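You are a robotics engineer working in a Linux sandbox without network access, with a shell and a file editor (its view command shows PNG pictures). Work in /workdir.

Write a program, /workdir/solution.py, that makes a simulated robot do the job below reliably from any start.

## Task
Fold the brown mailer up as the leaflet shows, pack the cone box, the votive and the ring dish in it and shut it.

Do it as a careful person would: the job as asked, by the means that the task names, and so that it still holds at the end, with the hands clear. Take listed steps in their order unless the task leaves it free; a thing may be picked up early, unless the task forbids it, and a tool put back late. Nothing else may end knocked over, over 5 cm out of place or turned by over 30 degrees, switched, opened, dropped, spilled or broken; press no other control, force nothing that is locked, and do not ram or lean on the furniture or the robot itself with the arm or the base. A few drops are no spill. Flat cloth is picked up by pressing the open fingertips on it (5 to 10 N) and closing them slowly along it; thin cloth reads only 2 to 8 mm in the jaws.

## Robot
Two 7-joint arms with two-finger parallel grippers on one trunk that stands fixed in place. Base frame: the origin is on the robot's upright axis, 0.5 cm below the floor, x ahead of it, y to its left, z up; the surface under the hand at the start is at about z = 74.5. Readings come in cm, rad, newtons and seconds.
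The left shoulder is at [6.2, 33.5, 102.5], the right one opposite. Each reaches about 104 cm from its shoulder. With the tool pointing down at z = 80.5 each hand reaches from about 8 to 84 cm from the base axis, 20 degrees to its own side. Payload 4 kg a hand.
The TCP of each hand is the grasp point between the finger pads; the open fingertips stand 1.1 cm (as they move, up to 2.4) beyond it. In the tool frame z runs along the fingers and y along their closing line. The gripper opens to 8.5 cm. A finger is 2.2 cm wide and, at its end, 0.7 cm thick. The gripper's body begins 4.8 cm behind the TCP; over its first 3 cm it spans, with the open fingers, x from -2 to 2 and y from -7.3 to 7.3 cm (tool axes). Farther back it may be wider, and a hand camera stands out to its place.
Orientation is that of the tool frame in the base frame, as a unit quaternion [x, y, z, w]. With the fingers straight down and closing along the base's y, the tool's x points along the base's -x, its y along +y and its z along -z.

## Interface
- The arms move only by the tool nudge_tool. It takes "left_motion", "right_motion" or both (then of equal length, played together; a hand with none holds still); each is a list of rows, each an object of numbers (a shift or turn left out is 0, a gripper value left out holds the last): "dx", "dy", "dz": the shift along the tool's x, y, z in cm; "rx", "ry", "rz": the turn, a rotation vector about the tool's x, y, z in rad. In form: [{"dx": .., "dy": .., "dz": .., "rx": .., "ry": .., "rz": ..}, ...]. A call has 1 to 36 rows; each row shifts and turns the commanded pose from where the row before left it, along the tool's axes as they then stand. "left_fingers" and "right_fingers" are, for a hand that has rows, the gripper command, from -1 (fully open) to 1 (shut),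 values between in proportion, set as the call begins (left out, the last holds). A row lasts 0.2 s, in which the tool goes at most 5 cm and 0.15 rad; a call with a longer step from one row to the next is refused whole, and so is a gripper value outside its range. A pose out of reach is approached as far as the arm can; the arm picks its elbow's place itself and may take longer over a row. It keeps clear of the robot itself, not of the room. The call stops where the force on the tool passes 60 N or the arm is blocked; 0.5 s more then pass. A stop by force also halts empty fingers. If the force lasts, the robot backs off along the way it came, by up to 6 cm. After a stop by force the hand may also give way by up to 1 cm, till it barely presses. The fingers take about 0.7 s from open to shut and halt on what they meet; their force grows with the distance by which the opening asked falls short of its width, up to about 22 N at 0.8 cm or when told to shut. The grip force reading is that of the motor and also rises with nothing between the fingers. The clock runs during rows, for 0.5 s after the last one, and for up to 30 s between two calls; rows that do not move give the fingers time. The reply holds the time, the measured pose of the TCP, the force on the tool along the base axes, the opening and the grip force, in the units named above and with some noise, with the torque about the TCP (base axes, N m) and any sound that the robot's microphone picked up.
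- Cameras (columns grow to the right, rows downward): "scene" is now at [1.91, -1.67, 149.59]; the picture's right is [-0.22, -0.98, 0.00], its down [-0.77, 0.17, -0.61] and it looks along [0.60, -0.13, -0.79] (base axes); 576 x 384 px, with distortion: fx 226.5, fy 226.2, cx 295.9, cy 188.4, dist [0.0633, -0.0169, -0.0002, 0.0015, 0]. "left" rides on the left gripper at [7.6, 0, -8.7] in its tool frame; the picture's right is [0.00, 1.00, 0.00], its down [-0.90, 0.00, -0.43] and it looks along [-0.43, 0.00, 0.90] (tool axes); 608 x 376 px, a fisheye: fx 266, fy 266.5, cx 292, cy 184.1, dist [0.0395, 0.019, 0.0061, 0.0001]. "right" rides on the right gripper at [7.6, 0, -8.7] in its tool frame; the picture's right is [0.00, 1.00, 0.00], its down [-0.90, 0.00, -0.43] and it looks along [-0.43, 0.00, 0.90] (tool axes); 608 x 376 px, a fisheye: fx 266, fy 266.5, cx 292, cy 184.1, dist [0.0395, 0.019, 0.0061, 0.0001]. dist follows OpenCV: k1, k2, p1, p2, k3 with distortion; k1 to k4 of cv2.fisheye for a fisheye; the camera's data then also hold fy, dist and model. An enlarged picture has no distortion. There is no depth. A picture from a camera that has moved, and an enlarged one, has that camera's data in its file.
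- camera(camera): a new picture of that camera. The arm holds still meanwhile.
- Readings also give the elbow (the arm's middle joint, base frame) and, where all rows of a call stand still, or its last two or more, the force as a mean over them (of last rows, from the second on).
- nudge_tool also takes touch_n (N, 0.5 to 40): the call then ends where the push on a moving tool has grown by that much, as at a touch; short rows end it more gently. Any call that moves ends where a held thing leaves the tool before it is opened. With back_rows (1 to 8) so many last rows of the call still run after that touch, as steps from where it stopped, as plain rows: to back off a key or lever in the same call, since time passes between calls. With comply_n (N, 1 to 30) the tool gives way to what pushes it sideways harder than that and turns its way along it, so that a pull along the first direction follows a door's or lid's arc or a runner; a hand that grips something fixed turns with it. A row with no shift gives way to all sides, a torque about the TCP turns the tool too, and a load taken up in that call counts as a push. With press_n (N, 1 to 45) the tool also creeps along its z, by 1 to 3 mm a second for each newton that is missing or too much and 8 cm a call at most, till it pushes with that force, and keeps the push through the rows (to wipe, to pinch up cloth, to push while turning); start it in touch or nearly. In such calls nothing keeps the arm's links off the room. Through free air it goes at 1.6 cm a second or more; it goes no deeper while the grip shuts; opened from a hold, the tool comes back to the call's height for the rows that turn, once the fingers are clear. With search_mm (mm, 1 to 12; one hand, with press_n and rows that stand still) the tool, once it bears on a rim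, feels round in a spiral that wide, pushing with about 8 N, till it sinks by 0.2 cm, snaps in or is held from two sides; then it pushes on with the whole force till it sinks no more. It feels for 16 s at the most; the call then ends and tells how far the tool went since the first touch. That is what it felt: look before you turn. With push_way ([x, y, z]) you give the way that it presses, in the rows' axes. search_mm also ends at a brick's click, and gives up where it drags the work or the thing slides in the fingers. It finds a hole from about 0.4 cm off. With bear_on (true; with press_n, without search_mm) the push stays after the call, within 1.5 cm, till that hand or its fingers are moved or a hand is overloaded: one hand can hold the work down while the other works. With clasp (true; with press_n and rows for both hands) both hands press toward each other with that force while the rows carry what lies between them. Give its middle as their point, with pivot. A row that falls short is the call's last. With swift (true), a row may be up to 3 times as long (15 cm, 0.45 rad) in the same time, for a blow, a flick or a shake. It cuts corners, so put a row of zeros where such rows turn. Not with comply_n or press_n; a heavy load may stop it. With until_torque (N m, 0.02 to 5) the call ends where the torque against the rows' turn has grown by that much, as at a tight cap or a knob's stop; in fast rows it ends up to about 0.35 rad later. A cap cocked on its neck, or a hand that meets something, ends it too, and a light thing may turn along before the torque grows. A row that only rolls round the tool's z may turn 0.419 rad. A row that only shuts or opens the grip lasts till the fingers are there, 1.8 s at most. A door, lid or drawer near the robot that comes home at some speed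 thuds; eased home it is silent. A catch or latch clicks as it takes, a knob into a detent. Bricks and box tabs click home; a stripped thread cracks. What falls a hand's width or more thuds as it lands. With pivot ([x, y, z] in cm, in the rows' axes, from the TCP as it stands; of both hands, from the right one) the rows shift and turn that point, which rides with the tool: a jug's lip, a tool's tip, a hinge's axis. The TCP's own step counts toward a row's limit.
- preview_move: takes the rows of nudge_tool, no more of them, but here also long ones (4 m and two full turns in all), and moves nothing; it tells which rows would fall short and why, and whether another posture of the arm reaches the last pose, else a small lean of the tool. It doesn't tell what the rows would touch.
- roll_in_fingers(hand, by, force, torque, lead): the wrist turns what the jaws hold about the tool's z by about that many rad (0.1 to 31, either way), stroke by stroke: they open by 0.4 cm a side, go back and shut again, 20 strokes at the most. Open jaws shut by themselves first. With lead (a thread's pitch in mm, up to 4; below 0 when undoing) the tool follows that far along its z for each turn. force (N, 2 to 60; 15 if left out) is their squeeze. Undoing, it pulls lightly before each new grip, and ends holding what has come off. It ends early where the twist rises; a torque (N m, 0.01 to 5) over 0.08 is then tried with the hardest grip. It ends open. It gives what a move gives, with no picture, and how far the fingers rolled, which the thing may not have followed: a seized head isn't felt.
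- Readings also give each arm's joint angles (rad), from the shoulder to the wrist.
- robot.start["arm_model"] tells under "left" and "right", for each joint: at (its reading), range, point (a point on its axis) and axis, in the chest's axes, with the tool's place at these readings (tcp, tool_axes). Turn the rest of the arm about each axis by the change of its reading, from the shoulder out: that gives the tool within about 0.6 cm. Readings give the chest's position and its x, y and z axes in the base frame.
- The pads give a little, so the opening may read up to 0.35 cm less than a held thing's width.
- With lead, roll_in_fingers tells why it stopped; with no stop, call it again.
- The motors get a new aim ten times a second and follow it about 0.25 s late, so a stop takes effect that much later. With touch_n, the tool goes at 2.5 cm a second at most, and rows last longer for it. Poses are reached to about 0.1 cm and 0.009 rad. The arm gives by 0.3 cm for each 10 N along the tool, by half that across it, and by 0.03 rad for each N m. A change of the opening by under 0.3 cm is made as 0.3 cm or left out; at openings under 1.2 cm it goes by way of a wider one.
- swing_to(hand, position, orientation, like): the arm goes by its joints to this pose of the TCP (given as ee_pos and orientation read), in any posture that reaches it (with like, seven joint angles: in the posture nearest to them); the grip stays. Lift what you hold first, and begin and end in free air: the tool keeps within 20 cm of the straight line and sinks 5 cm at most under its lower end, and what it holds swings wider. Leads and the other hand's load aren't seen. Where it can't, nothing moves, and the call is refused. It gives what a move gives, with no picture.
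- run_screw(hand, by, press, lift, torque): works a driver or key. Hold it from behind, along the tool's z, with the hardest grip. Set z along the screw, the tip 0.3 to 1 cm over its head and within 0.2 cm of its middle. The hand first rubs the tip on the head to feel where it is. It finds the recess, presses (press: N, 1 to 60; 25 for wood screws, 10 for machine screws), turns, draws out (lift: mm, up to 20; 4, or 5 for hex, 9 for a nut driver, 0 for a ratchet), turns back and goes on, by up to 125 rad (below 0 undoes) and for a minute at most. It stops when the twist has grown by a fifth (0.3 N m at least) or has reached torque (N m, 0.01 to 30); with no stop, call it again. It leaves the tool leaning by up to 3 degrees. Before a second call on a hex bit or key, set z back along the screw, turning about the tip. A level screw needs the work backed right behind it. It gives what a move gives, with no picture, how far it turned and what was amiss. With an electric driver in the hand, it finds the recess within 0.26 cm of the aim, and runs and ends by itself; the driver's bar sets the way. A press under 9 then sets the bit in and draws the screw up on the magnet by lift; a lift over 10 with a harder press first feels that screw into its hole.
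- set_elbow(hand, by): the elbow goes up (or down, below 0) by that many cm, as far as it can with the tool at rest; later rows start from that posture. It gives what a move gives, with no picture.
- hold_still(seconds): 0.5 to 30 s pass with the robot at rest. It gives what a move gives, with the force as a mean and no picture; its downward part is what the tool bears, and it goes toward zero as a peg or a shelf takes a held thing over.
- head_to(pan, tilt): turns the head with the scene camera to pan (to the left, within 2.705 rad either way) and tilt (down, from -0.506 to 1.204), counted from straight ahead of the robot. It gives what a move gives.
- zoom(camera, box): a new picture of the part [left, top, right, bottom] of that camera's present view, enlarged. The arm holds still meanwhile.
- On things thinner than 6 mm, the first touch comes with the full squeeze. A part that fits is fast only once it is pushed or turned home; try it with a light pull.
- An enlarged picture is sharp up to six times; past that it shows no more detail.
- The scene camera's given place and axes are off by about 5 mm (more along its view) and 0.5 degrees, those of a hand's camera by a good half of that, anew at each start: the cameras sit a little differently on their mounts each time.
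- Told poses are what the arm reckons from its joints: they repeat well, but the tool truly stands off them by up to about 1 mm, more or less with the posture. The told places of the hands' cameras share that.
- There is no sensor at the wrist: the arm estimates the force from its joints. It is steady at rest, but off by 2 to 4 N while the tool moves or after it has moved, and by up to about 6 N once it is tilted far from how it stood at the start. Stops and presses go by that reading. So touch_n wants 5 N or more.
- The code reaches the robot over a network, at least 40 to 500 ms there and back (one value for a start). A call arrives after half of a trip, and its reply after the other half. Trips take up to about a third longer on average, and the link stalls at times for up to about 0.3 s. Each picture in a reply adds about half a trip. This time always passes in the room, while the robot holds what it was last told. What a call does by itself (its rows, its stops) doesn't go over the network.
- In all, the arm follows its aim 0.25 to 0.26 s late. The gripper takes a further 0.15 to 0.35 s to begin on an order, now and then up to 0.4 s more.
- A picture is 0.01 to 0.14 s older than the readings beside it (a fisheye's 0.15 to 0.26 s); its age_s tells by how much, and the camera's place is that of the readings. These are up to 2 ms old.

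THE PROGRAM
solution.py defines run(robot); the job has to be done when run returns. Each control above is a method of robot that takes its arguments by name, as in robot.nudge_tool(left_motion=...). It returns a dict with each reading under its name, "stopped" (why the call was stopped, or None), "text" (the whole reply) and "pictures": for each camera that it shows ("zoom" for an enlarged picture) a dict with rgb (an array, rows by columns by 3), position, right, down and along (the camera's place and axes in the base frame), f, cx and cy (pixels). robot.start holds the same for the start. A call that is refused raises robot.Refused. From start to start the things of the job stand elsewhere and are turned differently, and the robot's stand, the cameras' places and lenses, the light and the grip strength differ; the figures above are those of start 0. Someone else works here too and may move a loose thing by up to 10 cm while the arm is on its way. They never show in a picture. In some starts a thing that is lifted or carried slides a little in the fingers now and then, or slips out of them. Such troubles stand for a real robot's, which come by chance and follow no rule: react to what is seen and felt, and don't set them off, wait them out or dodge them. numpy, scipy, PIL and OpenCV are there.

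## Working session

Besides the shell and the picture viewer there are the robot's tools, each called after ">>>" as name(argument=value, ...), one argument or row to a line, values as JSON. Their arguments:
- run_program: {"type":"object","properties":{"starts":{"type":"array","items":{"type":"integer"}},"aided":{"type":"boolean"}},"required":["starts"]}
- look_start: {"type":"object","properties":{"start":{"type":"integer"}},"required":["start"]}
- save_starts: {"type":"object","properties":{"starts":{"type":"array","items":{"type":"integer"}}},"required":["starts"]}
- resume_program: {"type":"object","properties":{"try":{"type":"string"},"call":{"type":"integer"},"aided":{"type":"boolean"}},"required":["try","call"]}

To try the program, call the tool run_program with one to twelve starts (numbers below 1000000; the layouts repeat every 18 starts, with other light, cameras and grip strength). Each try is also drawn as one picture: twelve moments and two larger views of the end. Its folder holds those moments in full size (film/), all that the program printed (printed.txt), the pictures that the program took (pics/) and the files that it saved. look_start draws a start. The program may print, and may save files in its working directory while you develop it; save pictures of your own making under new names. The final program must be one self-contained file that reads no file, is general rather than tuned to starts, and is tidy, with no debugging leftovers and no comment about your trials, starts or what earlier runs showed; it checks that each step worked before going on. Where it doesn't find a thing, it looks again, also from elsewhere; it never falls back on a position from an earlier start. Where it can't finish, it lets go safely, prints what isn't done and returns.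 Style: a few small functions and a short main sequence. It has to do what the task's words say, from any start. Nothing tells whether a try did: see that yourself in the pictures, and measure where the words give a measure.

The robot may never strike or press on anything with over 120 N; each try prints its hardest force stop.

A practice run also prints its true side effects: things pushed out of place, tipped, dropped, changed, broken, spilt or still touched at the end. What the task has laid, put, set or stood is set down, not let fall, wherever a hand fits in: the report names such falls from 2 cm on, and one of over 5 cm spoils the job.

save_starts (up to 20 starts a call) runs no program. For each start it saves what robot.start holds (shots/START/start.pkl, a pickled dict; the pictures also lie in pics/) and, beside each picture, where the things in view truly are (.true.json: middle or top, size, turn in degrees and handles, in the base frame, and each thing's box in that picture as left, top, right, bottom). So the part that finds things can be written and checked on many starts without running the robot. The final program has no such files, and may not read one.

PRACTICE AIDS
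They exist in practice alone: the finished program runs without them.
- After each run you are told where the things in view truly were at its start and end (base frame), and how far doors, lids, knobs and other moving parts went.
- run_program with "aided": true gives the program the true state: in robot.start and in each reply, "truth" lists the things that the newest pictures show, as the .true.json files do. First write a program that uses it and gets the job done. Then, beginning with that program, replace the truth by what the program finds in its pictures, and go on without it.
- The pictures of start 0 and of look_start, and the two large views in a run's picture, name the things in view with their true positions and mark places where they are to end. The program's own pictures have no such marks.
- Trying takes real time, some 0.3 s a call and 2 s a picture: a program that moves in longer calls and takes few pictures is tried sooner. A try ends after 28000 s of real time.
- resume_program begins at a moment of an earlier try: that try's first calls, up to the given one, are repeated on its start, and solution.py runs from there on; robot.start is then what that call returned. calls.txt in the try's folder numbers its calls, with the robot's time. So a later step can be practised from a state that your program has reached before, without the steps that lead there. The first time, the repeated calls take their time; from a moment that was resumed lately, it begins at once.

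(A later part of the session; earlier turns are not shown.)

```bash
cd /workdir; cat dev/core.py; cat dev/main.py
```

```text
import re
from collections import namedtuple
from contextlib import suppress
from itertools import product

import cv2
import numpy as np
from scipy import ndimage
from scipy.spatial.distance import cdist
from scipy.spatial.transform import Rotation

X, Y, Z = np.eye(3)
SIDE = {"left": 1, "right": -1}
OTHER = {"left": "right", "right": "left"}


class Trouble(Exception):
    """A step could not be done."""


# ---------------------------------------------------------------- poses

def vec(*parts):
    return np.array(parts, float)


def turn(axis, degrees):
    """Rotation matrix about an axis of any length."""
    return Rotation.from_rotvec(np.radians(degrees) * np.asarray(axis) / max(np.linalg.norm(axis), 1e-9)).as_matrix()


def heading(way):
    return np.degrees(np.arctan2(way[1], way[0]))


def tool(spin, u=0.0, v=0.0):
    """Fingers down, spun about the vertical, with the wrist leaning toward u and v (degrees)."""
    return turn(np.cross(Z, [u, v, 0]), np.hypot(u, v)) @ turn(Z, spin) @ np.diag([-1.0, 1, -1])


def tip_offset(axes, gap, facing=None):
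    """From the TCP to the middle of the fingertips, or to their working edge that faces a given way."""
    x, y, _ = (0, 0, 0) if facing is None else np.asarray(facing) @ axes
    edge = (1.1 * np.sign(x), 0) if abs(x) > abs(y) else (0, -gap / 2 * np.sign(y))
    return axes @ vec(*edge, np.sqrt(5.75 ** 2 - (gap / 2 - 0.57) ** 2) - 3.31)


def tips_at(point, axes, gap=0.0, facing=None):
    return np.asarray(point, float) - tip_offset(axes, gap, facing), axes


def shifted(pose, way):
    return pose[0] + way, pose[1]


def carried(frame, pose):
    """A pose that is given within a frame, as seen from outside it."""
    return frame[0] + frame[1] @ pose[0], frame[1] @ pose[1]


def in_steps(path, step):
    """Cuts a path into steps that fit a row."""
    way = [path[0]]
    for (p, R), (q, S) in zip(path, path[1:]):
        r = Rotation.from_matrix(R.T @ S).as_rotvec()
        count = 1 + int(max(np.linalg.norm(q - p) / step, np.linalg.norm(r) / 0.14))
        way += [(p + k * (q - p), R @ Rotation.from_rotvec(k * r).as_matrix()) for k in np.arange(1, count + 1) / count]
    return way


def rows(poses):
    """Rows for nudge_tool that lead from each pose to the next."""
    steps = [np.r_[R.T @ (q - p), Rotation.from_matrix(R.T @ S).as_rotvec()] for (p, R), (q, S) in zip(poses, poses[1:])]
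    return [dict(zip(("dx", "dy", "dz", "rx", "ry", "rz"), step.tolist())) for step in steps]


# ---------------------------------------------------------------- arms

class Arm:
    """Kinematics of one arm in the base frame, for many postures at once."""

    HAND = np.array([(0, 0, -22, 4), (0, 0, -13, 4.2), (5, 2.5, -15, 2.8), (5, -2.5, -15, 2.8), (8, 0, -10, 2.2),
                     (-4, 0, -10, 2.3), (0, 4.8, -6, 2.3), (0, -4.8, -6, 2.3), (0, 0, 0, 2.4)])
    RADII = np.r_[[5.5] * 4, [5] * 4, HAND[:, 3]]

    def __init__(self, model, chest):
        self.model, self.chest = {key: np.array(value) for key, value in model.items()}, chest

    def shape(self, joints):
        """Points and axes of the joints, and the tool's position and axes."""
        R, t, points, axes = np.tile(np.eye(3), (len(joints), 1, 1)), self.chest, [], []
        for point, axis, angle in zip(self.model["point"], self.model["axis"], (joints - self.model["at"]).T):
            points.append(R @ point + t)
            axes.append(R @ axis)
            R = R @ Rotation.from_rotvec(np.outer(angle, axis)).as_matrix()
            t = points[-1] - R @ point
        return np.stack(points, 1), np.stack(axes, 1), R @ self.model["tcp"] + t, R @ self.model["tool_axes"].T

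    def solve(self, pose, joints, rounds):
        """Moves postures to a pose by the least joint motion, as the robot does; also gives what they miss it by."""
        for _ in range(rounds):
            points, axes, tcp, R = self.shape(joints)
            miss = np.hstack([(pose[0] - tcp) / 30, Rotation.from_matrix(pose[1] @ R.swapaxes(1, 2)).as_rotvec()])
            J = np.concatenate([np.cross(axes, tcp[:, None] - points) / 30, axes], 2)
            step = (J @ np.linalg.solve(J.swapaxes(1, 2) @ J + 1e-4 * np.eye(6), miss[..., None]))[..., 0]
            joints = joints + step / np.maximum(1, np.abs(step).max(1, keepdims=True) / 0.4)
        return joints, np.linalg.norm(miss, axis=1)

    def balls(self, joints):
        """Middles of balls that cover the arm and the hand."""
        points, _, tcp, R = self.shape(joints)
        limbs = [points[:, a] + k * (points[:, a + 2] - points[:, a]) for a in (1, 3) for k in (0.25, 0.5, 0.75, 1)]
        return np.concatenate([np.stack(limbs, 1), tcp[:, None] + self.HAND[:, :3] @ R.swapaxes(1, 2)], 1)

    def play(self, joints):
        """How far the joints are from their ends."""
        return np.minimum(joints - self.model["range"][:, 0], self.model["range"][:, 1] - joints).min(1)


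class Rig:
    """The robot, driven in the mailer's frame: u toward the lid, v to the left, z up from the table."""

    def __init__(self, robot):
        self.robot, self.state = robot, robot.start
        self.arms = {hand: Arm(robot.start["arm_model"][hand], vec(*robot.start["chest position"])) for hand in SIDE}
        self.origin, self.axes = vec(50, 0, 74.5), np.eye(3)
        self.aim = {hand: self.reading(hand) for hand in SIDE}
        self.holder, self.clicks = None, 0
        self.wall = Y, -100.0
        self.travel = 11.0

    def reading(self, hand):
        return vec(*self.state[hand + "_ee_pos"]), Rotation.from_quat(self.state[hand + "_orientation"]).as_matrix()

    def joints(self, hand):
        return np.array([self.state[hand + "_joint angles"]])

    def to_base(self, pose):
        return carried((self.origin, self.axes), pose)

    def to_frame(self, pose):
        return self.axes.T @ (pose[0] - self.origin), self.axes.T @ pose[1]

    def pose(self, hand):
        return self.to_frame(self.reading(hand))

    def gap(self, hand):
        return self.state[hand + "_gripper_width"]

    def holds(self, hand, newtons=3.5):
        return self.gap(hand) > 0.12 and self.state[hand + "_grasp_force"] > newtons

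    def tip(self, hand, facing=None):
        position, axes = self.pose(hand)
        return position + tip_offset(axes, self.gap(hand), facing)

    def force(self, hand):
        return self.axes.T @ self.state[hand + "_contact_force"]

    def ride(self, hand):
        """From now on the frame goes along with this hand, which holds the mailer."""
        self.holder = hand and (hand, self.tip(hand), self.pose(hand)[1][:, 1])

    def place(self, pose):
        """Sets the frame to the mailer's pose as seen."""
        self.origin, self.axes = pose
        self.ride(self.holder and self.holder[0])

    def take(self, reply):
        self.state = reply
        self.clicks += reply["text"].count("click")
        if self.holder:
            hand, tip, across = self.holder
            self.axes = self.axes @ turn(Z, np.degrees(np.arcsin(np.cross(across, self.pose(hand)[1][:, 1])[2])))
            self.origin[:2] += (self.axes @ (self.tip(hand) - tip))[:2]

    def go(self, hand, path, step, **options):
        """Runs a hand through poses, going on where card has merely brushed past the fingers; gives why it stopped early."""
        path = [self.to_base(pose) for pose in path]
        for _ in range(20):
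            way = in_steps([self.aim[hand], *path], step)
            self.take(self.robot.nudge_tool(**{hand + "_motion": rows(way[:37])}, **options))
            why = "out of reach" if "out of reach" in self.state["text"] else self.state["stopped"]
            brushed = re.search(r"row (\d+).*left the tool", self.state["text"])
            self.aim[hand] = self.reading(hand) if why else way[:37][-1]
            path = way[int(brushed[1]) if brushed else 37:]
            if not brushed and (why or not path):
                break
        return why

    def move(self, hand, *path, step=4.5, **options):
        why = self.go(hand, path, step, **options)
        if why:
            raise Trouble(f"the {hand} hand was stopped: {why}")

    def touch(self, hand, way, newtons=5.0, step=0.12):
        """Feels along `way`; tells whether the hand met something."""
        return "force" in (self.go(hand, [shifted(self.to_frame(self.aim[hand]), way)], step, touch_n=newtons) or "")

    def shift(self, hand, way, **options):
        self.move(hand, shifted(self.to_frame(self.aim[hand]), way), **options)

    def rise(self, hand):
        """Draws the hand straight up until its fingertips are at the travelling height."""
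        if self.tip(hand)[2] < self.travel - 0.5:
            self.move(hand, self.above(self.pose(hand)))

    def grip(self, hand, gap):
        self.take(self.robot.nudge_tool(**{hand + "_motion": [{"dz": 0.0}], hand + "_fingers": max(-1.0, float(1 - gap / 4.25))}))

    def squeeze(self, hand, first, last, enough):
        """Closes in small steps from one opening toward another; tells whether it was enough."""
        for gap in np.arange(first, last, -0.32):
            self.grip(hand, gap)
            if enough():
                return True
        return False

    def pinch(self, hand):
        self.grip(hand, 0)
        if not self.holds(hand):
            raise Trouble(f"the {hand} hand missed the card")

    def bear(self, hand, newtons):
        """Presses down and keeps doing so; the frame then goes along with this hand."""
        down = self.aim[hand][1].T @ -Z
        self.take(self.robot.nudge_tool(**{hand + "_motion": [{"dz": 0.0}] * 4}, press_n=newtons, bear_on=True, push_way=down.tolist()))
        self.aim[hand] = self.reading(hand)[0] - 0.04 * newtons * Z, self.aim[hand][1]
        self.ride(hand)

    def wait(self, seconds):
        self.take(self.robot.hold_still(seconds=seconds))

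    def room(self, hand, joints):
        """How far postures keep from the wall, the robot's trunk and shoulder, the other arm and the joints' ends (cm)."""
        arm, other = self.arms[hand], OTHER[hand]
        balls, others = arm.balls(joints), self.arms[other].balls(self.joints(other))[0]
        (x, y, z), shoulder = balls.transpose(2, 0, 1), arm.model["point"][0]
        gaps = [balls @ self.wall[0] - self.wall[1], np.hypot(x + 2, y) - 8, np.maximum(x - 14, z - 90),
                np.where(Arm.RADII < 5, np.hypot(x - shoulder[0], y - shoulder[1]) - 9, np.inf),
                (cdist(balls.reshape(-1, 3), others) - Arm.RADII).min(1).reshape(x.shape) - 1]
        return np.minimum((np.min(gaps, 0) - Arm.RADII).min(1), 25 * arm.play(joints))

    def route(self, hand, path):
        """The postures by which to swing to a path so that the arm has most room there and along it, and that room."""
        arm, now, here = self.arms[hand], self.joints(hand), self.reading(hand)[0]
        poses = in_steps([self.to_base(pose) for pose in (self.above(path[0]), *path, self.above(path[-1]))], 4.0)
        aim = -SIDE[hand] * np.radians(heading(poses[0][0] - arm.model["point"][1]))
        seeds = vec(aim, 0.6, 0, 1.5, 0, 0.8, 0) + np.random.default_rng(0).uniform(-1, 1, (150, 7)) * (1.2, 0.6, 1.5, 0.5, 2, 1, 3)
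        joints = (arm.solve(poses[0], np.vstack([now, seeds]), 25)[0] + np.pi) % (2 * np.pi) - np.pi
        change, route, rooms, bends = joints - now, [], [], []
        cost = np.abs(joints[:, 2] + 0.2) + 0.3 * np.abs(change[:, :6]).max(1) + (joints[:, 5] < 0)
        for k in np.arange(1, 13) / 12:
            position = here + k * (poses[0][0] - here)
            between, miss = arm.solve((position, arm.shape(now + k * change)[3]), now + k * change, 3)
            upright = arm.balls(between)[..., 2].min(1) > position[2] - 1
            rooms.append(np.where((miss < 0.02) & upright, self.room(hand, between) + max(0, 3 - self.room(hand, now)[0]), -20))
            route.append(between)
        for pose in poses:
            joints, miss = arm.solve(pose, joints, 2)
            rooms.append(np.where(miss < 0.05, self.room(hand, joints), -20))
            bends.append(np.abs(joints[:, 5]))
        cramp = np.interp(rooms, [-20, -0.2, 0, 2, 7], [99, 20, 7, 2, 0])
        best = np.argmin(cost + cramp.max(0) + cramp.mean(0) + np.interp(np.min(bends, 0), [0, 0.3], [8, 0]))
        stride = 12 // min(4, 1 + int(np.abs(change[best, :6]).max() / 0.5))
        return np.array(route)[stride - 1::stride, best], np.min(rooms, 0)[best]

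    def roomy(self, hand, paths, ample=1.0):
        """The first of several paths that leaves the arm ample room, else the best of them."""
        rooms = []
        while len(rooms) < len(paths) and max(rooms, default=0) < ample:
            rooms.append(self.route(hand, paths[len(rooms)])[1])
        return paths[np.argmax(rooms)]

    def above(self, pose):
        return shifted(pose, max(0.0, self.travel - pose[0][2] - tip_offset(pose[1], 0)[2]) * Z)

    def swing(self, hand, route):
        """Goes through postures by the joints, or by rows where the robot finds no such way."""
        for joints, position, axes in zip(route, *self.arms[hand].shape(route)[2:]):
            try:
                self.take(self.robot.swing_to(hand=hand, position=position.tolist(), like=joints.tolist(),
                                              orientation=Rotation.from_matrix(axes).as_quat().tolist()))
            except self.robot.Refused:
                self.move(hand, self.to_frame((position, axes)))
            self.aim[hand] = self.reading(hand)
            if "left the tool" not in (self.state["stopped"] or "left the tool"):
                raise Trouble(f"the {hand} arm was stopped: {self.state['stopped']}")

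    def unwind(self, hand):
        """Brings an arm whose shoulder is bent over backward into the usual posture."""
        now = self.joints(hand)[0]
        if now[1] < 0:
            self.swing(hand, np.linspace(now, [0.1, 0.1, 0, 1.7, 0, 1.35, now[6]], 4)[1:])

    def reach(self, hand, gap, *path):
        """Brings the hand over the work to the first pose of a path, in a posture that suits the rest of it."""
        self.rise(hand)
        if abs(self.gap(hand) - gap) > 0.15:
            self.grip(hand, gap)
        route, room = self.route(hand, path)
        log('   room %.1f' % room, len(route), route[-1])
        if room < -1:
            raise Trouble(f"the {hand} arm has no room for its next move")
        self.swing(hand, route)
        self.move(hand, self.above(path[0]), path[0])


# ---------------------------------------------------------------- the job

SPOTS = (-3, -17), (-3, 17), (10, -22), (10, 22), (-13, 0)
WORK_SPOT, WORK_PLAY = vec(53, -4, 5), vec(2, 5, 5)
LID_ROOM = np.array([(0, 4, 10), (0, -4, 10), (7, 7, 8), (7, -7, 8)])
SIDES_ROOM = np.array([*LID_ROOM, (3, 12, 5), (-3, 12, 5), (-1, -21, 5.5)])


def find(rig, eyes, shape, views):
    """The pose of a thing in the base frame; where the views lack it, the hands go and look from elsewhere."""
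    for ahead in (0, 14, -12, None):
        pose, score = search(views, shape, rig.origin)
        log('  search', shape.name, pose[0], '%.2f' % score)
        if score > 0.55:
            return eyes.fit(views, shape, pose)[0]
        if ahead is None:
            raise Trouble(f"the {shape.name} was not found")
        for hand in SIDE:
            park(rig, hand, ahead)
        views = eyes.look()


def survey(rig, eyes):
    """Finds the wall and the blank, feels how high it lies and sets the cameras right by its outline."""
    rig.travel, rig.wall = 20, find_wall(eyes.first, rig.origin[2])
    for hand in SIDE:
        rig.unwind(hand)
    rig.place(find(rig, eyes, BLANK, eyes.first))
    views, heights = [], []
    for hand in SIDE:
        park(rig, hand)
    for hand in SIDE:
        high, low = (tips_at((2, 4 * SIDE[hand], z), outward(hand, v=15 * SIDE[hand])) for z in (16, 4.5))
        rig.reach(hand, 0, high, low)
        views += eyes.look(hand)
        rig.move(hand, low)
        if not rig.touch(hand, -8 * Z):
            raise Trouble("the table was not felt")
        heights.append(rig.tip(hand)[2] - 0.62)
        park(rig, hand)
    rig.origin[2] += min(heights)
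    views += eyes.look()
    rig.place(eyes.fit(views, BLANK, find(rig, eyes, BLANK, views[-3:]), mounts=True)[0])
    rig.travel, rig.wall = 11, find_wall(eyes.first + views, rig.origin[2])
    return eyes.first + views


def work_spot(rig, views, circles):
    """The pose nearest to where both arms work best that keeps off the wall and has these circles (u, v, radius) free."""
    points = grid(0.5, rig.origin[2])

    def cells(places):
        return (places - points[0, 0]).T[:2] / 0.5

    def cost(spot):
        pose = spot * (1, 1, 0), turn(Z, spot[2])
        room = ndimage.map_coordinates(clearance, cells(placed(circles[:, :2], pose)), order=1) - circles[:, 2]
        room = np.r_[room, placed([(0, -24)], pose) @ rig.wall[0] - rig.wall[1] - 9]
        return np.sum(((spot - WORK_SPOT) / WORK_PLAY) ** 2) + 3 * np.sum(np.minimum(0, room) ** 2)

    blank = cells(placed(1.06 * BLANK.outline, (rig.origin, rig.axes)))
    free = cv2.fillPoly(np.uint8(bare(views, points)), [np.int32(blank[::-1].T.round())], 1)
    clearance = 0.5 * ndimage.distance_transform_edt(ndimage.median_filter(free, 5))
    x, y, yaw = min(np.mgrid[40:66, -30:30, -20:40:5].reshape(3, -1).T, key=cost)
    return vec(x, y, rig.origin[2]), turn(Z, yaw)


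def draw(rig, hand, spot):
    """Draws the held mailer over the table to a spot; tells whether that was needed."""
    shift, R = rig.to_frame(spot)
    log('  slide by', shift, heading(R[:, 0]))
    needed = np.linalg.norm(shift) > 2 or abs(heading(R[:, 0])) > 6
    if needed:
        eased = shifted(rig.pose(hand), 0.4 * Z)
        rig.move(hand, eased, carried((shift, R), eased), step=0.7)
        rig.bear(hand, 30)
    return needed


def draw_by_ear(rig, eyes, spot):
    """The mailer may swing about the held ear's crease on its way, so it is looked for on that arc."""
    for _ in range(3):
        if not draw(rig, "left", spot):
            return
        park(rig, "right")
        pivot = vec(WALL_U, EAR_V, 0)
        guesses = [rig.to_base((pivot - turn(Z, a) @ pivot, turn(Z, a))) for a in (0, 6, -6, 12, -12, -18)]
        rig.place(eyes.best_fit(eyes.look("right", "scene"), RIGHT_SIDE, guesses))


def fold(rig, eyes, step, hand, spot, shape=None):
    """Does a fold until no card shows at a spot where the panel was before; with a shape, the mailer is measured anew."""
    points = vec(1, SIDE[hand], 1) * spot + np.outer(np.linspace(-0.6, 0.6, 5), Y)
    for _ in range(4):
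        step(rig, hand)
        views = eyes.look(hand, OTHER[hand], "scene") if shape else eyes.look(hand)
        if shape:
            rig.place(eyes.fit(views, shape, (rig.origin, rig.axes))[0])
        card = views[0].shows(rig.origin + points @ rig.axes.T, CARD).mean()
        log('  check %s %.2f' % (step.__name__, card))
        if card < 0.6:
            return
    raise Trouble(f"{step.__name__} did not work on the {hand}")


def pin(rig, eyes, hand):
    """Pins the blank down, and once more if it turns out to lie elsewhere."""
    for _ in range(3):
        hold_down(rig, hand)
        before, views = rig.origin, eyes.look()
        rig.place(eyes.best_fit(views, BLANK, [(before, rig.axes), search(views, BLANK, before, 12)[0]]))
        log('  pin', rig.origin - before)
        if np.linalg.norm(rig.origin - before) < 1.5:
            return
        let_go(rig, hand)
    raise Trouble("the blank could not be pinned down")


def fold_flat(rig, eyes):
    """The folds that are made on the flat blank."""
    pin(rig, eyes, "right")
    fold(rig, eyes, fold_front_wall, "left", (-11, 3, 0), BLANK)
    fold(rig, eyes, fold_front_ear, "left", (-6.9, 13, 2.5), BLANK)
    fold(rig, eyes, fold_back_ear, "left", (9, 13, 0), BLANK)
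    fold(rig, eyes, crease_side, "left", (0, 18, 0), BLANK)
    park(rig, "left")
    let_go(rig, "right")
    park(rig, "right")
    pin(rig, eyes, "left")
    fold(rig, eyes, fold_back_ear, "right", (9, 13, 0), BLANK)
    let_go(rig, "left")


def lock_side(rig, hand):
    rig.clicks = 0
    for _ in range(3):
        roll_side(rig, hand)
        if rig.clicks:
            return
    raise Trouble(f"the {hand} side's tabs did not click home")


def fold_sides(rig, eyes, spot):
    hold_wall(rig, "left", -WALL_U, 3, outward("left", v=15), -X)
    raise_back_wall(rig, "right")
    let_go(rig, "left", 3.5)
    hold_wall(rig, "left", 2.2, 8.7, turn(Z, 8) @ tool(0, u=-12), spot=spot)
    let_go(rig, "right", 3)
    park(rig, "right")
    draw_by_ear(rig, eyes, spot)
    fold(rig, eyes, fold_front_ear, "right", (-6.9, 13, 2.5))
    fold(rig, eyes, crease_side, "right", (0, 21, 0))
    lock_side(rig, "right")
    hold_wall(rig, "right", -2.2, -EAR_V, tool(180, u=-14))
    let_go(rig, "left", 3)
    lock_side(rig, "left")
    let_go(rig, "right", 3)


def measure(rig, eyes, *hands):
    """Parks these hands and takes the box's pose anew."""
    for hand in hands:
        park(rig, hand)
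    views = eyes.look()
    pose, count = eyes.fit(views, BOX, (rig.origin, rig.axes))
    log('  box', rig.to_frame(pose)[0], heading(rig.to_frame(pose)[1][:, 0]), count)
    if count > 40:
        rig.place(pose)
    return views


def fold_lid(rig, eyes, spot):
    for hand in SIDE:
        holder = OTHER[hand]
        hold_wall(rig, holder, -WALL_U, 5.3 * SIDE[holder], outward(holder, v=14 * SIDE[holder]), spot=spot)
        if hand == "left":
            draw(rig, holder, spot)
            fold_flap(rig, hand)
        fold(rig, eyes, fold_wing, hand, (6.3, 12.3, 13))
        let_go(rig, holder, 3)
        measure(rig, eyes, *SIDE)


def fetch(rig, eyes, views, good, pose):
    """One go at bringing a thing into the box, or nearer to it; gives the hand that went."""
    spots = [spot for spot in SPOTS if bare(views, placed(regular(12, 4) + spot, (rig.origin, rig.axes))).all()]
    for plan in plans(good, pose[0], heading(pose[1][:, 0]), spots):
        if rig.route(plan.hand, plan.path[3:0:-1] + plan.path)[1] > 0.3:
            pick(rig, eyes, good.shape, plan)
            put(rig, plan)
            return plan.hand
    raise Trouble(f"the {good.shape.name} is out of reach")


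def pack(rig, eyes):
    """Puts the goods into the box, looking anew after each go."""
    views = measure(rig, eyes, *SIDE)
    for good in GOODS:
        for _ in range(8):
            log('  inside', good.shape.name, '%.2f' % search(views, good.shape, rig.origin, 8)[1])
            if search(views, good.shape, rig.origin, 8)[1] > 0.2:
                break
            pose = rig.to_frame(find(rig, eyes, good.shape, views))
            views = measure(rig, eyes, fetch(rig, eyes, views, good, pose))
        else:
            raise Trouble(f"the {good.shape.name} is not in the box")


def withdraw(rig, hand):
    """Sets down what the hand may hold, opens it and lifts it clear."""
    with suppress(Trouble, rig.robot.Refused):
        if rig.holds(hand) and rig.gap(hand) > 0.4:
            rig.touch(hand, -rig.tip(hand)[2] * Z, step=0.4)
        let_go(rig, hand, rig.gap(hand) + 1.5)


def run(robot):
    rig, eyes = Rig(robot), Eyes(robot)
    undone = ["folding the mailer", "packing the goods", "shutting the lid"]
    try:
        views = survey(rig, eyes)
        sides_spot, lid_spot = (work_spot(rig, views, circles) for circles in (SIDES_ROOM, LID_ROOM))
        fold_flat(rig, eyes)
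        fold_sides(rig, eyes, sides_spot)
        undone.pop(0)
        pack(rig, eyes)
        undone.pop(0)
        fold_lid(rig, eyes, lid_spot)
        tip_lid(rig, "left")
        fold(rig, eyes, shut_lid, "left", (-4.5, -8.5, 7.4), BOX)
        print("The mailer is folded, packed and shut.")
    except (Trouble, robot.Refused) as trouble:
        print(f"Not done: {', '.join(undone)} ({trouble}).")
        for hand in SIDE:
            withdraw(rig, hand)
```

```bash
cd /workdir; cat dev/fold.py; cat dev/m.py; cat dev/l; cat dev/s; cat dev/k; cat dev/b
```

```text
# ---------------------------------------------------------------- folding

CREASE_TIME = 5.0
LEANS = 0, -8, 8, -16, -24, -32
HINGE_Z, WALL_U, WALL_V, EAR_V, HEIGHT, EAR = 0.15, 6.15, 9.58, 9.25, 6.11, 5.55
LID_HINGE, FLAP_HINGE = vec(6.2, 0, 6.26), vec(6.45, 0, 18.15)


def outward(hand, **lean):
    """Fingers closing along u, the camera on the hand's own side."""
    return tool(180 + 90 * SIDE[hand], **lean)


def park(rig, hand, ahead=0):
    """Takes a hand aside, from where its camera sees the mailer and that side of the table."""
    side = SIDE[hand]
    places = [[tips_at((ahead + u, v * side, rig.travel + 2), tool(180 - 90 * side, u, (v - 10) * side))]
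              for v in (22, 17) for u in (0, -8, 8, -16)]
    rig.reach(hand, 0, *rig.roomy(hand, places, 3))


def hold_down(rig, hand):
    """Pins the flat blank to the table with the shut fingers."""
    v, lean = (1.5, 25) if hand == "left" else (2.6, -38)
    pins = [[tips_at((3.5, v, 1.8), turn(Z, a * SIDE[hand]) @ outward(hand, v=lean))] for a in (0, -15, 15, 30)]
    rig.reach(hand, 0, *rig.roomy(hand, pins))
    if not rig.touch(hand, -2 * Z):
        raise Trouble("the blank was not felt")
    rig.bear(hand, 45)


def hold_wall(rig, hand, u, v, axes, top=(0, 0, 0), spot=None):
    """Holds the mailer by an upright panel, whose top may stand off its foot, and presses it on the table."""
    way = [tips_at(point, axes, 0.3) for point in (vec(u, v, 5) + top, (u, v, 2.8), (u, v, 1.3))]
    drawn = carried(rig.to_frame(spot), way[2]) if spot else way[2]
    rig.reach(hand, 3.5, *rig.roomy(hand, [[*way, drawn], [*way, (way[2][0], drawn[1])]]))
    rig.move(hand, way[1])
    rig.grip(hand, 1.3)
    rig.move(hand, way[2])
    rig.touch(hand, -1.5 * Z)
    rig.pinch(hand)
    rig.bear(hand, 30)


def let_go(rig, hand, gap=0.0, away=None):
    if rig.holder and rig.holder[0] == hand:
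        rig.ride(None)
    rig.move(hand, rig.pose(hand))
    rig.grip(hand, gap)
    if away:
        rig.move(hand, away)
    rig.rise(hand)


def on_flap(hinge, out, degrees, radius):
    """A point on the back of a flap that is raised by this angle."""
    a = np.radians(degrees)
    return hinge + radius * (np.cos(a) * out + np.sin(a) * Z) + HINGE_Z * (np.sin(a) * out - np.cos(a) * Z)


def pry(rig, hand, hinge, out, length, newtons, then):
    """Lifts a flat flap by its edge with the side of the shut fingers, so that it stays partly up."""
    def finger(degrees, off, up=0.0):
        return tips_at(on_flap(hinge, out, degrees, length) + off * out + up * Z, then[0][1], 0, -out)

    rig.reach(hand, 0, finger(0, 0.9, 0.7), finger(52, -1), *then[::4])
    idle = rig.force(hand)
    rig.touch(hand, -1.3 * Z)
    table, bite = np.clip(rig.tip(hand)[2], -0.2, 0.2), 0.15
    rig.move(hand, finger(0, 0.7, table + 0.06), finger(0, -bite, table + 0.06), step=0.15)
    length = (rig.tip(hand, -out) - hinge) @ out
    rig.move(hand, finger(0, 0.15, table + 0.06), finger(0, 0.1, table - 0.12), finger(0, -bite, table - 0.08), step=0.1)
    for _ in range(8):
        missing = newtons - (rig.force(hand) - idle) @ out
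        log('  edge %.2f z %.2f bite %.2f missing %.1f' % ((rig.tip(hand, -out) - hinge) @ out - length, rig.tip(hand)[2] - table, bite, missing))
        if missing < 1.5:
            break
        bite = min(bite + 0.5, bite + missing / 20, newtons / 8)
        rig.move(hand, finger(0, -bite, table - 0.05), step=0.1)
    more = max(0.35, 0.55 * bite)
    rig.move(hand, *[finger(a, -bite - more * min(1, a / 10), table) for a in 52 * np.linspace(0.1, 1, 20) ** 2])
    rig.wait(1.5)
    rig.move(hand, finger(42, 1.3), finger(20, 1.2))


def behind(hinge, out, length, axes, degrees):
    """The shut fingers pushing on the back of a flap that is raised by this angle."""
    if degrees < 90:
        point = on_flap(hinge, out, degrees, length - 0.25) - np.interp(degrees, [50, 90], [1.5, 1.0]) * Z
    else:
        point = on_flap(hinge, out, degrees, length - 1.2)
    return tips_at(point, axes, 0, -out)


def crease(rig, hand, way, out):
    """Follows a flap round, holds it there till the crease has set, and lets it back."""
    rig.move(hand, shifted(way[0], 1.4 * out), *way)
    rig.wait(CREASE_TIME)
    back = way[:len(way) // 3:-2]
    rig.move(hand, *back, shifted(back[-1], 1.5 * out))
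    rig.rise(hand)


def fold_front_wall(rig, hand):
    side = SIDE[hand]
    way = [behind(vec(-WALL_U, 6.5 * side, HINGE_Z), -X, HEIGHT, tool(180, v=10 * side), a) for a in range(20, 143, 4)]
    pry(rig, hand, vec(-WALL_U, 2 * side, HINGE_Z), -X, HEIGHT, 18, way)
    crease(rig, hand, way, -X)


def fold_front_ear(rig, hand):
    """Sweeps an ear of the standing front wall round into the box, creases it and sets the wall up again."""
    side = SIDE[hand]

    def finger(degrees):
        a = np.radians(degrees)
        axes = tool(90 + 90 * side, -15 * np.cos(a), 15 * side * max(0, np.sin(a)))
        return tips_at((-6.5 + 4.7 * np.sin(a), side * (EAR_V + 4.7 * np.cos(a)), 2), axes)

    way = [finger(a) for a in range(-60, 136, 5)]
    rig.reach(hand, 0, *way[::3])
    rig.move(hand, *way)
    rig.wait(CREASE_TIME)
    rig.move(hand, *way[:20:-2])
    rig.reach(hand, 0, tips_at((-9.5, 6 * side, 5), tool(180), 0, X))
    rig.shift(hand, 3.2 * X)
    rig.shift(hand, -2.5 * X, step=0.15)
    rig.rise(hand)


def fold_back_ear(rig, hand):
    out = SIDE[hand] * Y
    hinge = vec(8.8, 0, HINGE_Z) + EAR_V * out
    way = rig.roomy(hand, [[behind(hinge, out, EAR, outward(hand, u=lean), a) for a in range(20, 157, 4)] for lean in LEANS])
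    pry(rig, hand, hinge, out, EAR, 6, way)
    crease(rig, hand, way, out)


def crease_side(rig, hand):
    """Pries a side's inner wall off the table and creases the outer wall, which then stands half up."""
    out = SIDE[hand] * Y
    arc = (7.5, 11, 14.5, 17.6, 19.3, 20.8, 22), (10.1, 9.7, 8.3, 6, 3, 0.9, 0.6)
    way = [tips_at(v * out + (-1, 0, np.interp(v, *arc)), tool(270), 0, -out) for v in np.linspace(22, 7.5, 30)]
    pry(rig, hand, vec(-1, 0, HINGE_Z) + (WALL_V + 6.3) * out, out, 6.27, 10, way)
    crease(rig, hand, way, out)


def raise_back_wall(rig, hand):
    """Takes the back wall by the corner of its ear and stands it up."""
    def grasp(degrees, lean):
        point = vec(WALL_U, SIDE[hand] * EAR_V, HINGE_Z) + turn(Y, -degrees) @ vec(3.8, 0, 5.0)
        axes = tool(0, u=lean + 15 - degrees / 4.5)
        return tips_at(point + 0.6 * axes[:, 2], axes)

    way = rig.roomy(hand, [[grasp(a, lean) for a in range(0, 89, 2)] for lean in LEANS])
    rig.reach(hand, 3, *way[::11])
    rig.pinch(hand)
    rig.move(hand, *way)
    rig.travel = 27
    for _ in range(9):
        rest = vec(1.1, SIDE[hand] * EAR_V, 2.2) - rig.tip(hand)
        if rest[2] < -0.7 and rig.force(hand)[2] < 26:
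            rig.shift(hand, 0.5 * rest / np.linalg.norm(rest), step=0.2)
    rig.move(hand, rig.pose(hand))
    if rig.tip(hand)[2] > 4 or not rig.holds(hand):
        raise Trouble("the back wall did not come up")


def roll_side(rig, hand):
    """Stands a side up, sharpens its inner crease by a squeeze, and rolls the inner wall over the ears."""
    def finger(v, z, gap, lean=15):
        return tips_at((np.interp(lean, [15, 36], [-1.5, 2.5]), SIDE[hand] * v, z), tool(180, u=-lean), gap, SIDE[hand] * Y)

    def sweep(gap, first, *last):
        return [finger(v, z, gap) for v, z in (first, (17, 8.3), (11, 8.0), (8, 7.8), (6.2, 7.4), (5.7, 6.5), *last)]

    bend, sharpen, roll = sweep(0, (21, 5.5), (5.7, 5), (5.7, 13)), sweep(6.4, (17, 13), (4, 4), (4, 2.4)), sweep(5.8, (17, 13), (5.7, 5.5))
    closing = (5.4, 5.2, 4.8, 15), (5.4, 3.6, 4.1, 15), (6.4, 2.6, 3.2, 20), (7.4, 2.2, 2.2, 36), (8.2, 1.8, 1.4, 36)
    home, away = finger(8.55, 1.5, 1.4, 36), finger(7.7, 8, 3)
    rig.reach(hand, 0, *bend, *sharpen, *roll, finger(*closing[1]), home, away)
    rig.move(hand, *bend, step=0.7)
    rig.grip(hand, 6.4)
    rig.move(hand, *sharpen, step=0.7)
    slack = rig.gap(hand)
    rig.squeeze(hand, 6.1, 5, lambda: rig.gap(hand) < slack - 0.15)
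    rig.grip(hand, 7)
    rig.shift(hand, 10.5 * Z)
    rig.grip(hand, 5.8)
    rig.move(hand, *roll, step=0.7)
    for v, z, gap, lean in closing:
        rig.move(hand, finger(v, z, gap, lean), step=0.7)
        rig.grip(hand, gap)
        if rig.gap(hand) > gap + 1.2 or rig.force(hand)[2] > 14:
            break
    else:
        rig.move(hand, home, step=0.3)
        press_tabs(rig, hand)
    let_go(rig, hand, rig.gap(hand) + 2, away)


def press_tabs(rig, hand):
    """Holds the double wall together and presses it down with the palm."""
    rig.grip(hand, 0.65)
    for _ in range(14):
        if rig.gap(hand) < 1.5 and rig.force(hand)[2] < (42 if rig.clicks else 50):
            rig.shift(hand, -0.3 * Z, step=0.2)
    rig.grip(hand, 0)
    rig.wait(3)


def fold_flap(rig, hand):
    """Turns the tuck flap over by its side edge, then presses it on, leaving it the spring that will hold the lid shut."""
    def grasp(degrees, v=5.9):
        R = turn(Y, -degrees)
        return tips_at(FLAP_HINGE + R @ vec(0, v, 3.8), R @ tool(270, v=80))

    rig.reach(hand, 4, tips_at((6, 14, 27), outward(hand, v=30)), grasp(0, 12), grasp(0), grasp(60), grasp(120), grasp(70, 12))
    rig.move(hand, grasp(0, 12), grasp(0))
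    rig.pinch(hand)
    rig.move(hand, *[grasp(a) for a in range(5, 121, 5)])
    rig.wait(2)
    rig.pinch(hand)
    rig.move(hand, *[grasp(a) for a in range(110, 69, -10)])
    rig.grip(hand, 3)
    rig.move(hand, grasp(70, 12), tips_at((4, 12, 27), outward(hand, v=25)))
    way = [tips_at(FLAP_HINGE + (-ahead, 3, up), outward(hand, v=25)) for ahead, up in ((4.6, 3), (4.6, -2), (3.5, -3.3))]
    rig.reach(hand, 0, *way)
    rig.move(hand, *way, step=0.7)
    rig.wait(CREASE_TIME)
    rig.move(hand, *way[::-1], step=0.7)
    rig.travel = 21.5


def fold_wing(rig, hand):
    """Sweeps a wing of the standing lid round until it lies against the lid."""
    side = SIDE[hand]

    def finger(degrees):
        u, v = np.interp(degrees, [60, 110, 175], [9, -5, -30]), np.interp(degrees, [60, 140], [14, 26])
        point = vec(6.3, 8.5 * side, 8.6) + turn(Z, side * degrees) @ vec(1.25, 2.6 * side, 0)
        return tips_at(point, tool(180 + side * min(degrees, 115), u, side * v))

    way = [finger(a) for a in range(-30, 176, 5)]
    rig.reach(hand, 0, tips_at((10, 11 * side, 19), tool(180 - 30 * side, -5, 14 * side)), *way[::5], way[19])
    rig.move(hand, *way)
    rig.wait(CREASE_TIME)
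    rig.move(hand, *way[:18:-2])
    park(rig, hand)


def tip_lid(rig, hand):
    """Tips the lid forward by its ridge, so that it stays leaning."""
    way = [tips_at(LID_HINGE + turn(Y, -a) @ vec(0.1, 0, 11.2), outward(hand, v=8 * SIDE[hand]), 1.6) for a in range(0, 61, 2)]
    rig.reach(hand, 1.6, shifted(way[0], 2 * Z), way[-1])
    rig.move(hand, *way, step=0.5)
    rig.wait(CREASE_TIME)
    rig.grip(hand, 8.5)


def shut_lid(rig, hand):
    """Presses the leaning lid home with one finger while the other steers the flap in; ends looking across the lid."""
    def straddle(degrees, gap):
        return tips_at(LID_HINGE + turn(Y, -degrees) @ vec(HINGE_Z, 0, 5.5), outward(hand, v=8 * SIDE[hand]), gap, -X)

    away = shifted(straddle(81, 8.5), 6 * Z), tips_at((-3.5, 13 * SIDE[hand], 13), outward(hand, v=25 * SIDE[hand]), 8.5)
    rig.reach(hand, 8.5, shifted(straddle(32, 8.5), 2 * Z), straddle(90, 8.5), *away)
    for degrees, gap in ((32, 7), (50, 6.5), (61, 6.5), (72, 6.5), (75, 7.2), (78, 7.9), (81, 8.5)):
        rig.move(hand, straddle(degrees, gap), step=0.4)
        rig.grip(hand, gap)
    for _ in range(10):
        if rig.force(hand)[2] < 20:
            rig.shift(hand, -0.5 * Z, step=0.2)
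    rig.wait(2 * CREASE_TIME)
    rig.move(hand, straddle(81, 8.5), step=0.15)
    rig.move(hand, *away)
#!/usr/bin/env python3
"""montage: m.py run_start pattern,pattern [cols] [scale] [crop l,t,r,b]"""
import sys,glob,os
from PIL import Image,ImageDraw
a=sys.argv[1:]+['']*4
r,s=a[0].split('_'); d=f'/workdir/runs/{int(r):03d}_start{s}'
fs=[f for p in a[1].split(',') for f in sorted(glob.glob(d+('/film/' if p[0]=='f' else '/pics/')+p.lstrip('f')+'*.png'))]
cols=int(a[2] or min(2,len(fs))); sc=float(a[3] or 1); ims=[]
for f in fs:
    im=Image.open(f).convert('RGB')
    if a[4]: im=im.crop(eval(a[4]))
    im=im.resize((int(im.width*sc),int(im.height*sc)),Image.LANCZOS); ImageDraw.Draw(im).text((3,3),os.path.basename(f)[:-4],fill=(255,255,0)); ims.append(im)
w,h=max(i.width for i in ims),max(i.height for i in ims)
W=Image.new('RGB',(w*cols,h*((len(fs)+cols-1)//cols)))
for k,im in enumerate(ims): W.paste(im,(w*(k%cols),h*(k//cols)))
W.save('/workdir/tmp/a.png'); print(d,len(fs))
#!/bin/bash
# l [run[_start]]
if [ -z "$1" ]; then n=$(ls /workdir/runs | cut -d_ -f1 | sort -n | tail -1); else n=$(printf %03d $((10#$1))); fi
for d in /workdir/runs/${n}_start${2:-*}; do echo $d; cat $d/log.txt; done
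#!/bin/bash
# short summary of a run
/workdir/dev/l "$@" | grep -E 'runs/|  check|slide by|heard|Trouble:|Error|REFUSED|close look|END' | sed 's/.*runs\//\n/; s/fold_//; s/check //; s/  */ /g; s/\[ /[/g; s/ 0\. *\]/]/; s/! heard://; s/-1\.00/ok/; s/close look.*/pick/; s/\(slide by [^]]*\]\).*/\1/; s/click, click/CC/' | grep -v -E ' ok$' | tr '\n' ';' | sed 's/;;/\n/g'; echo
#!/bin/bash
/workdir/dev/l "$@" | grep -E '=|^ |Trouble|REF|Error|runs/' | grep -v -E '^ +(File|~|\^|try:|raise)' | cut -c1-210
#!/bin/bash
# b trial [first call number]
cd /workdir; { cat dev/core.py dev/see.py dev/fold.py dev/pack.py dev/main.py dev/spy.py dev/$1.py 2>/dev/null; echo; echo "N0=${2:-0}"; } > solution.py; python3 -m py_compile solution.py
```

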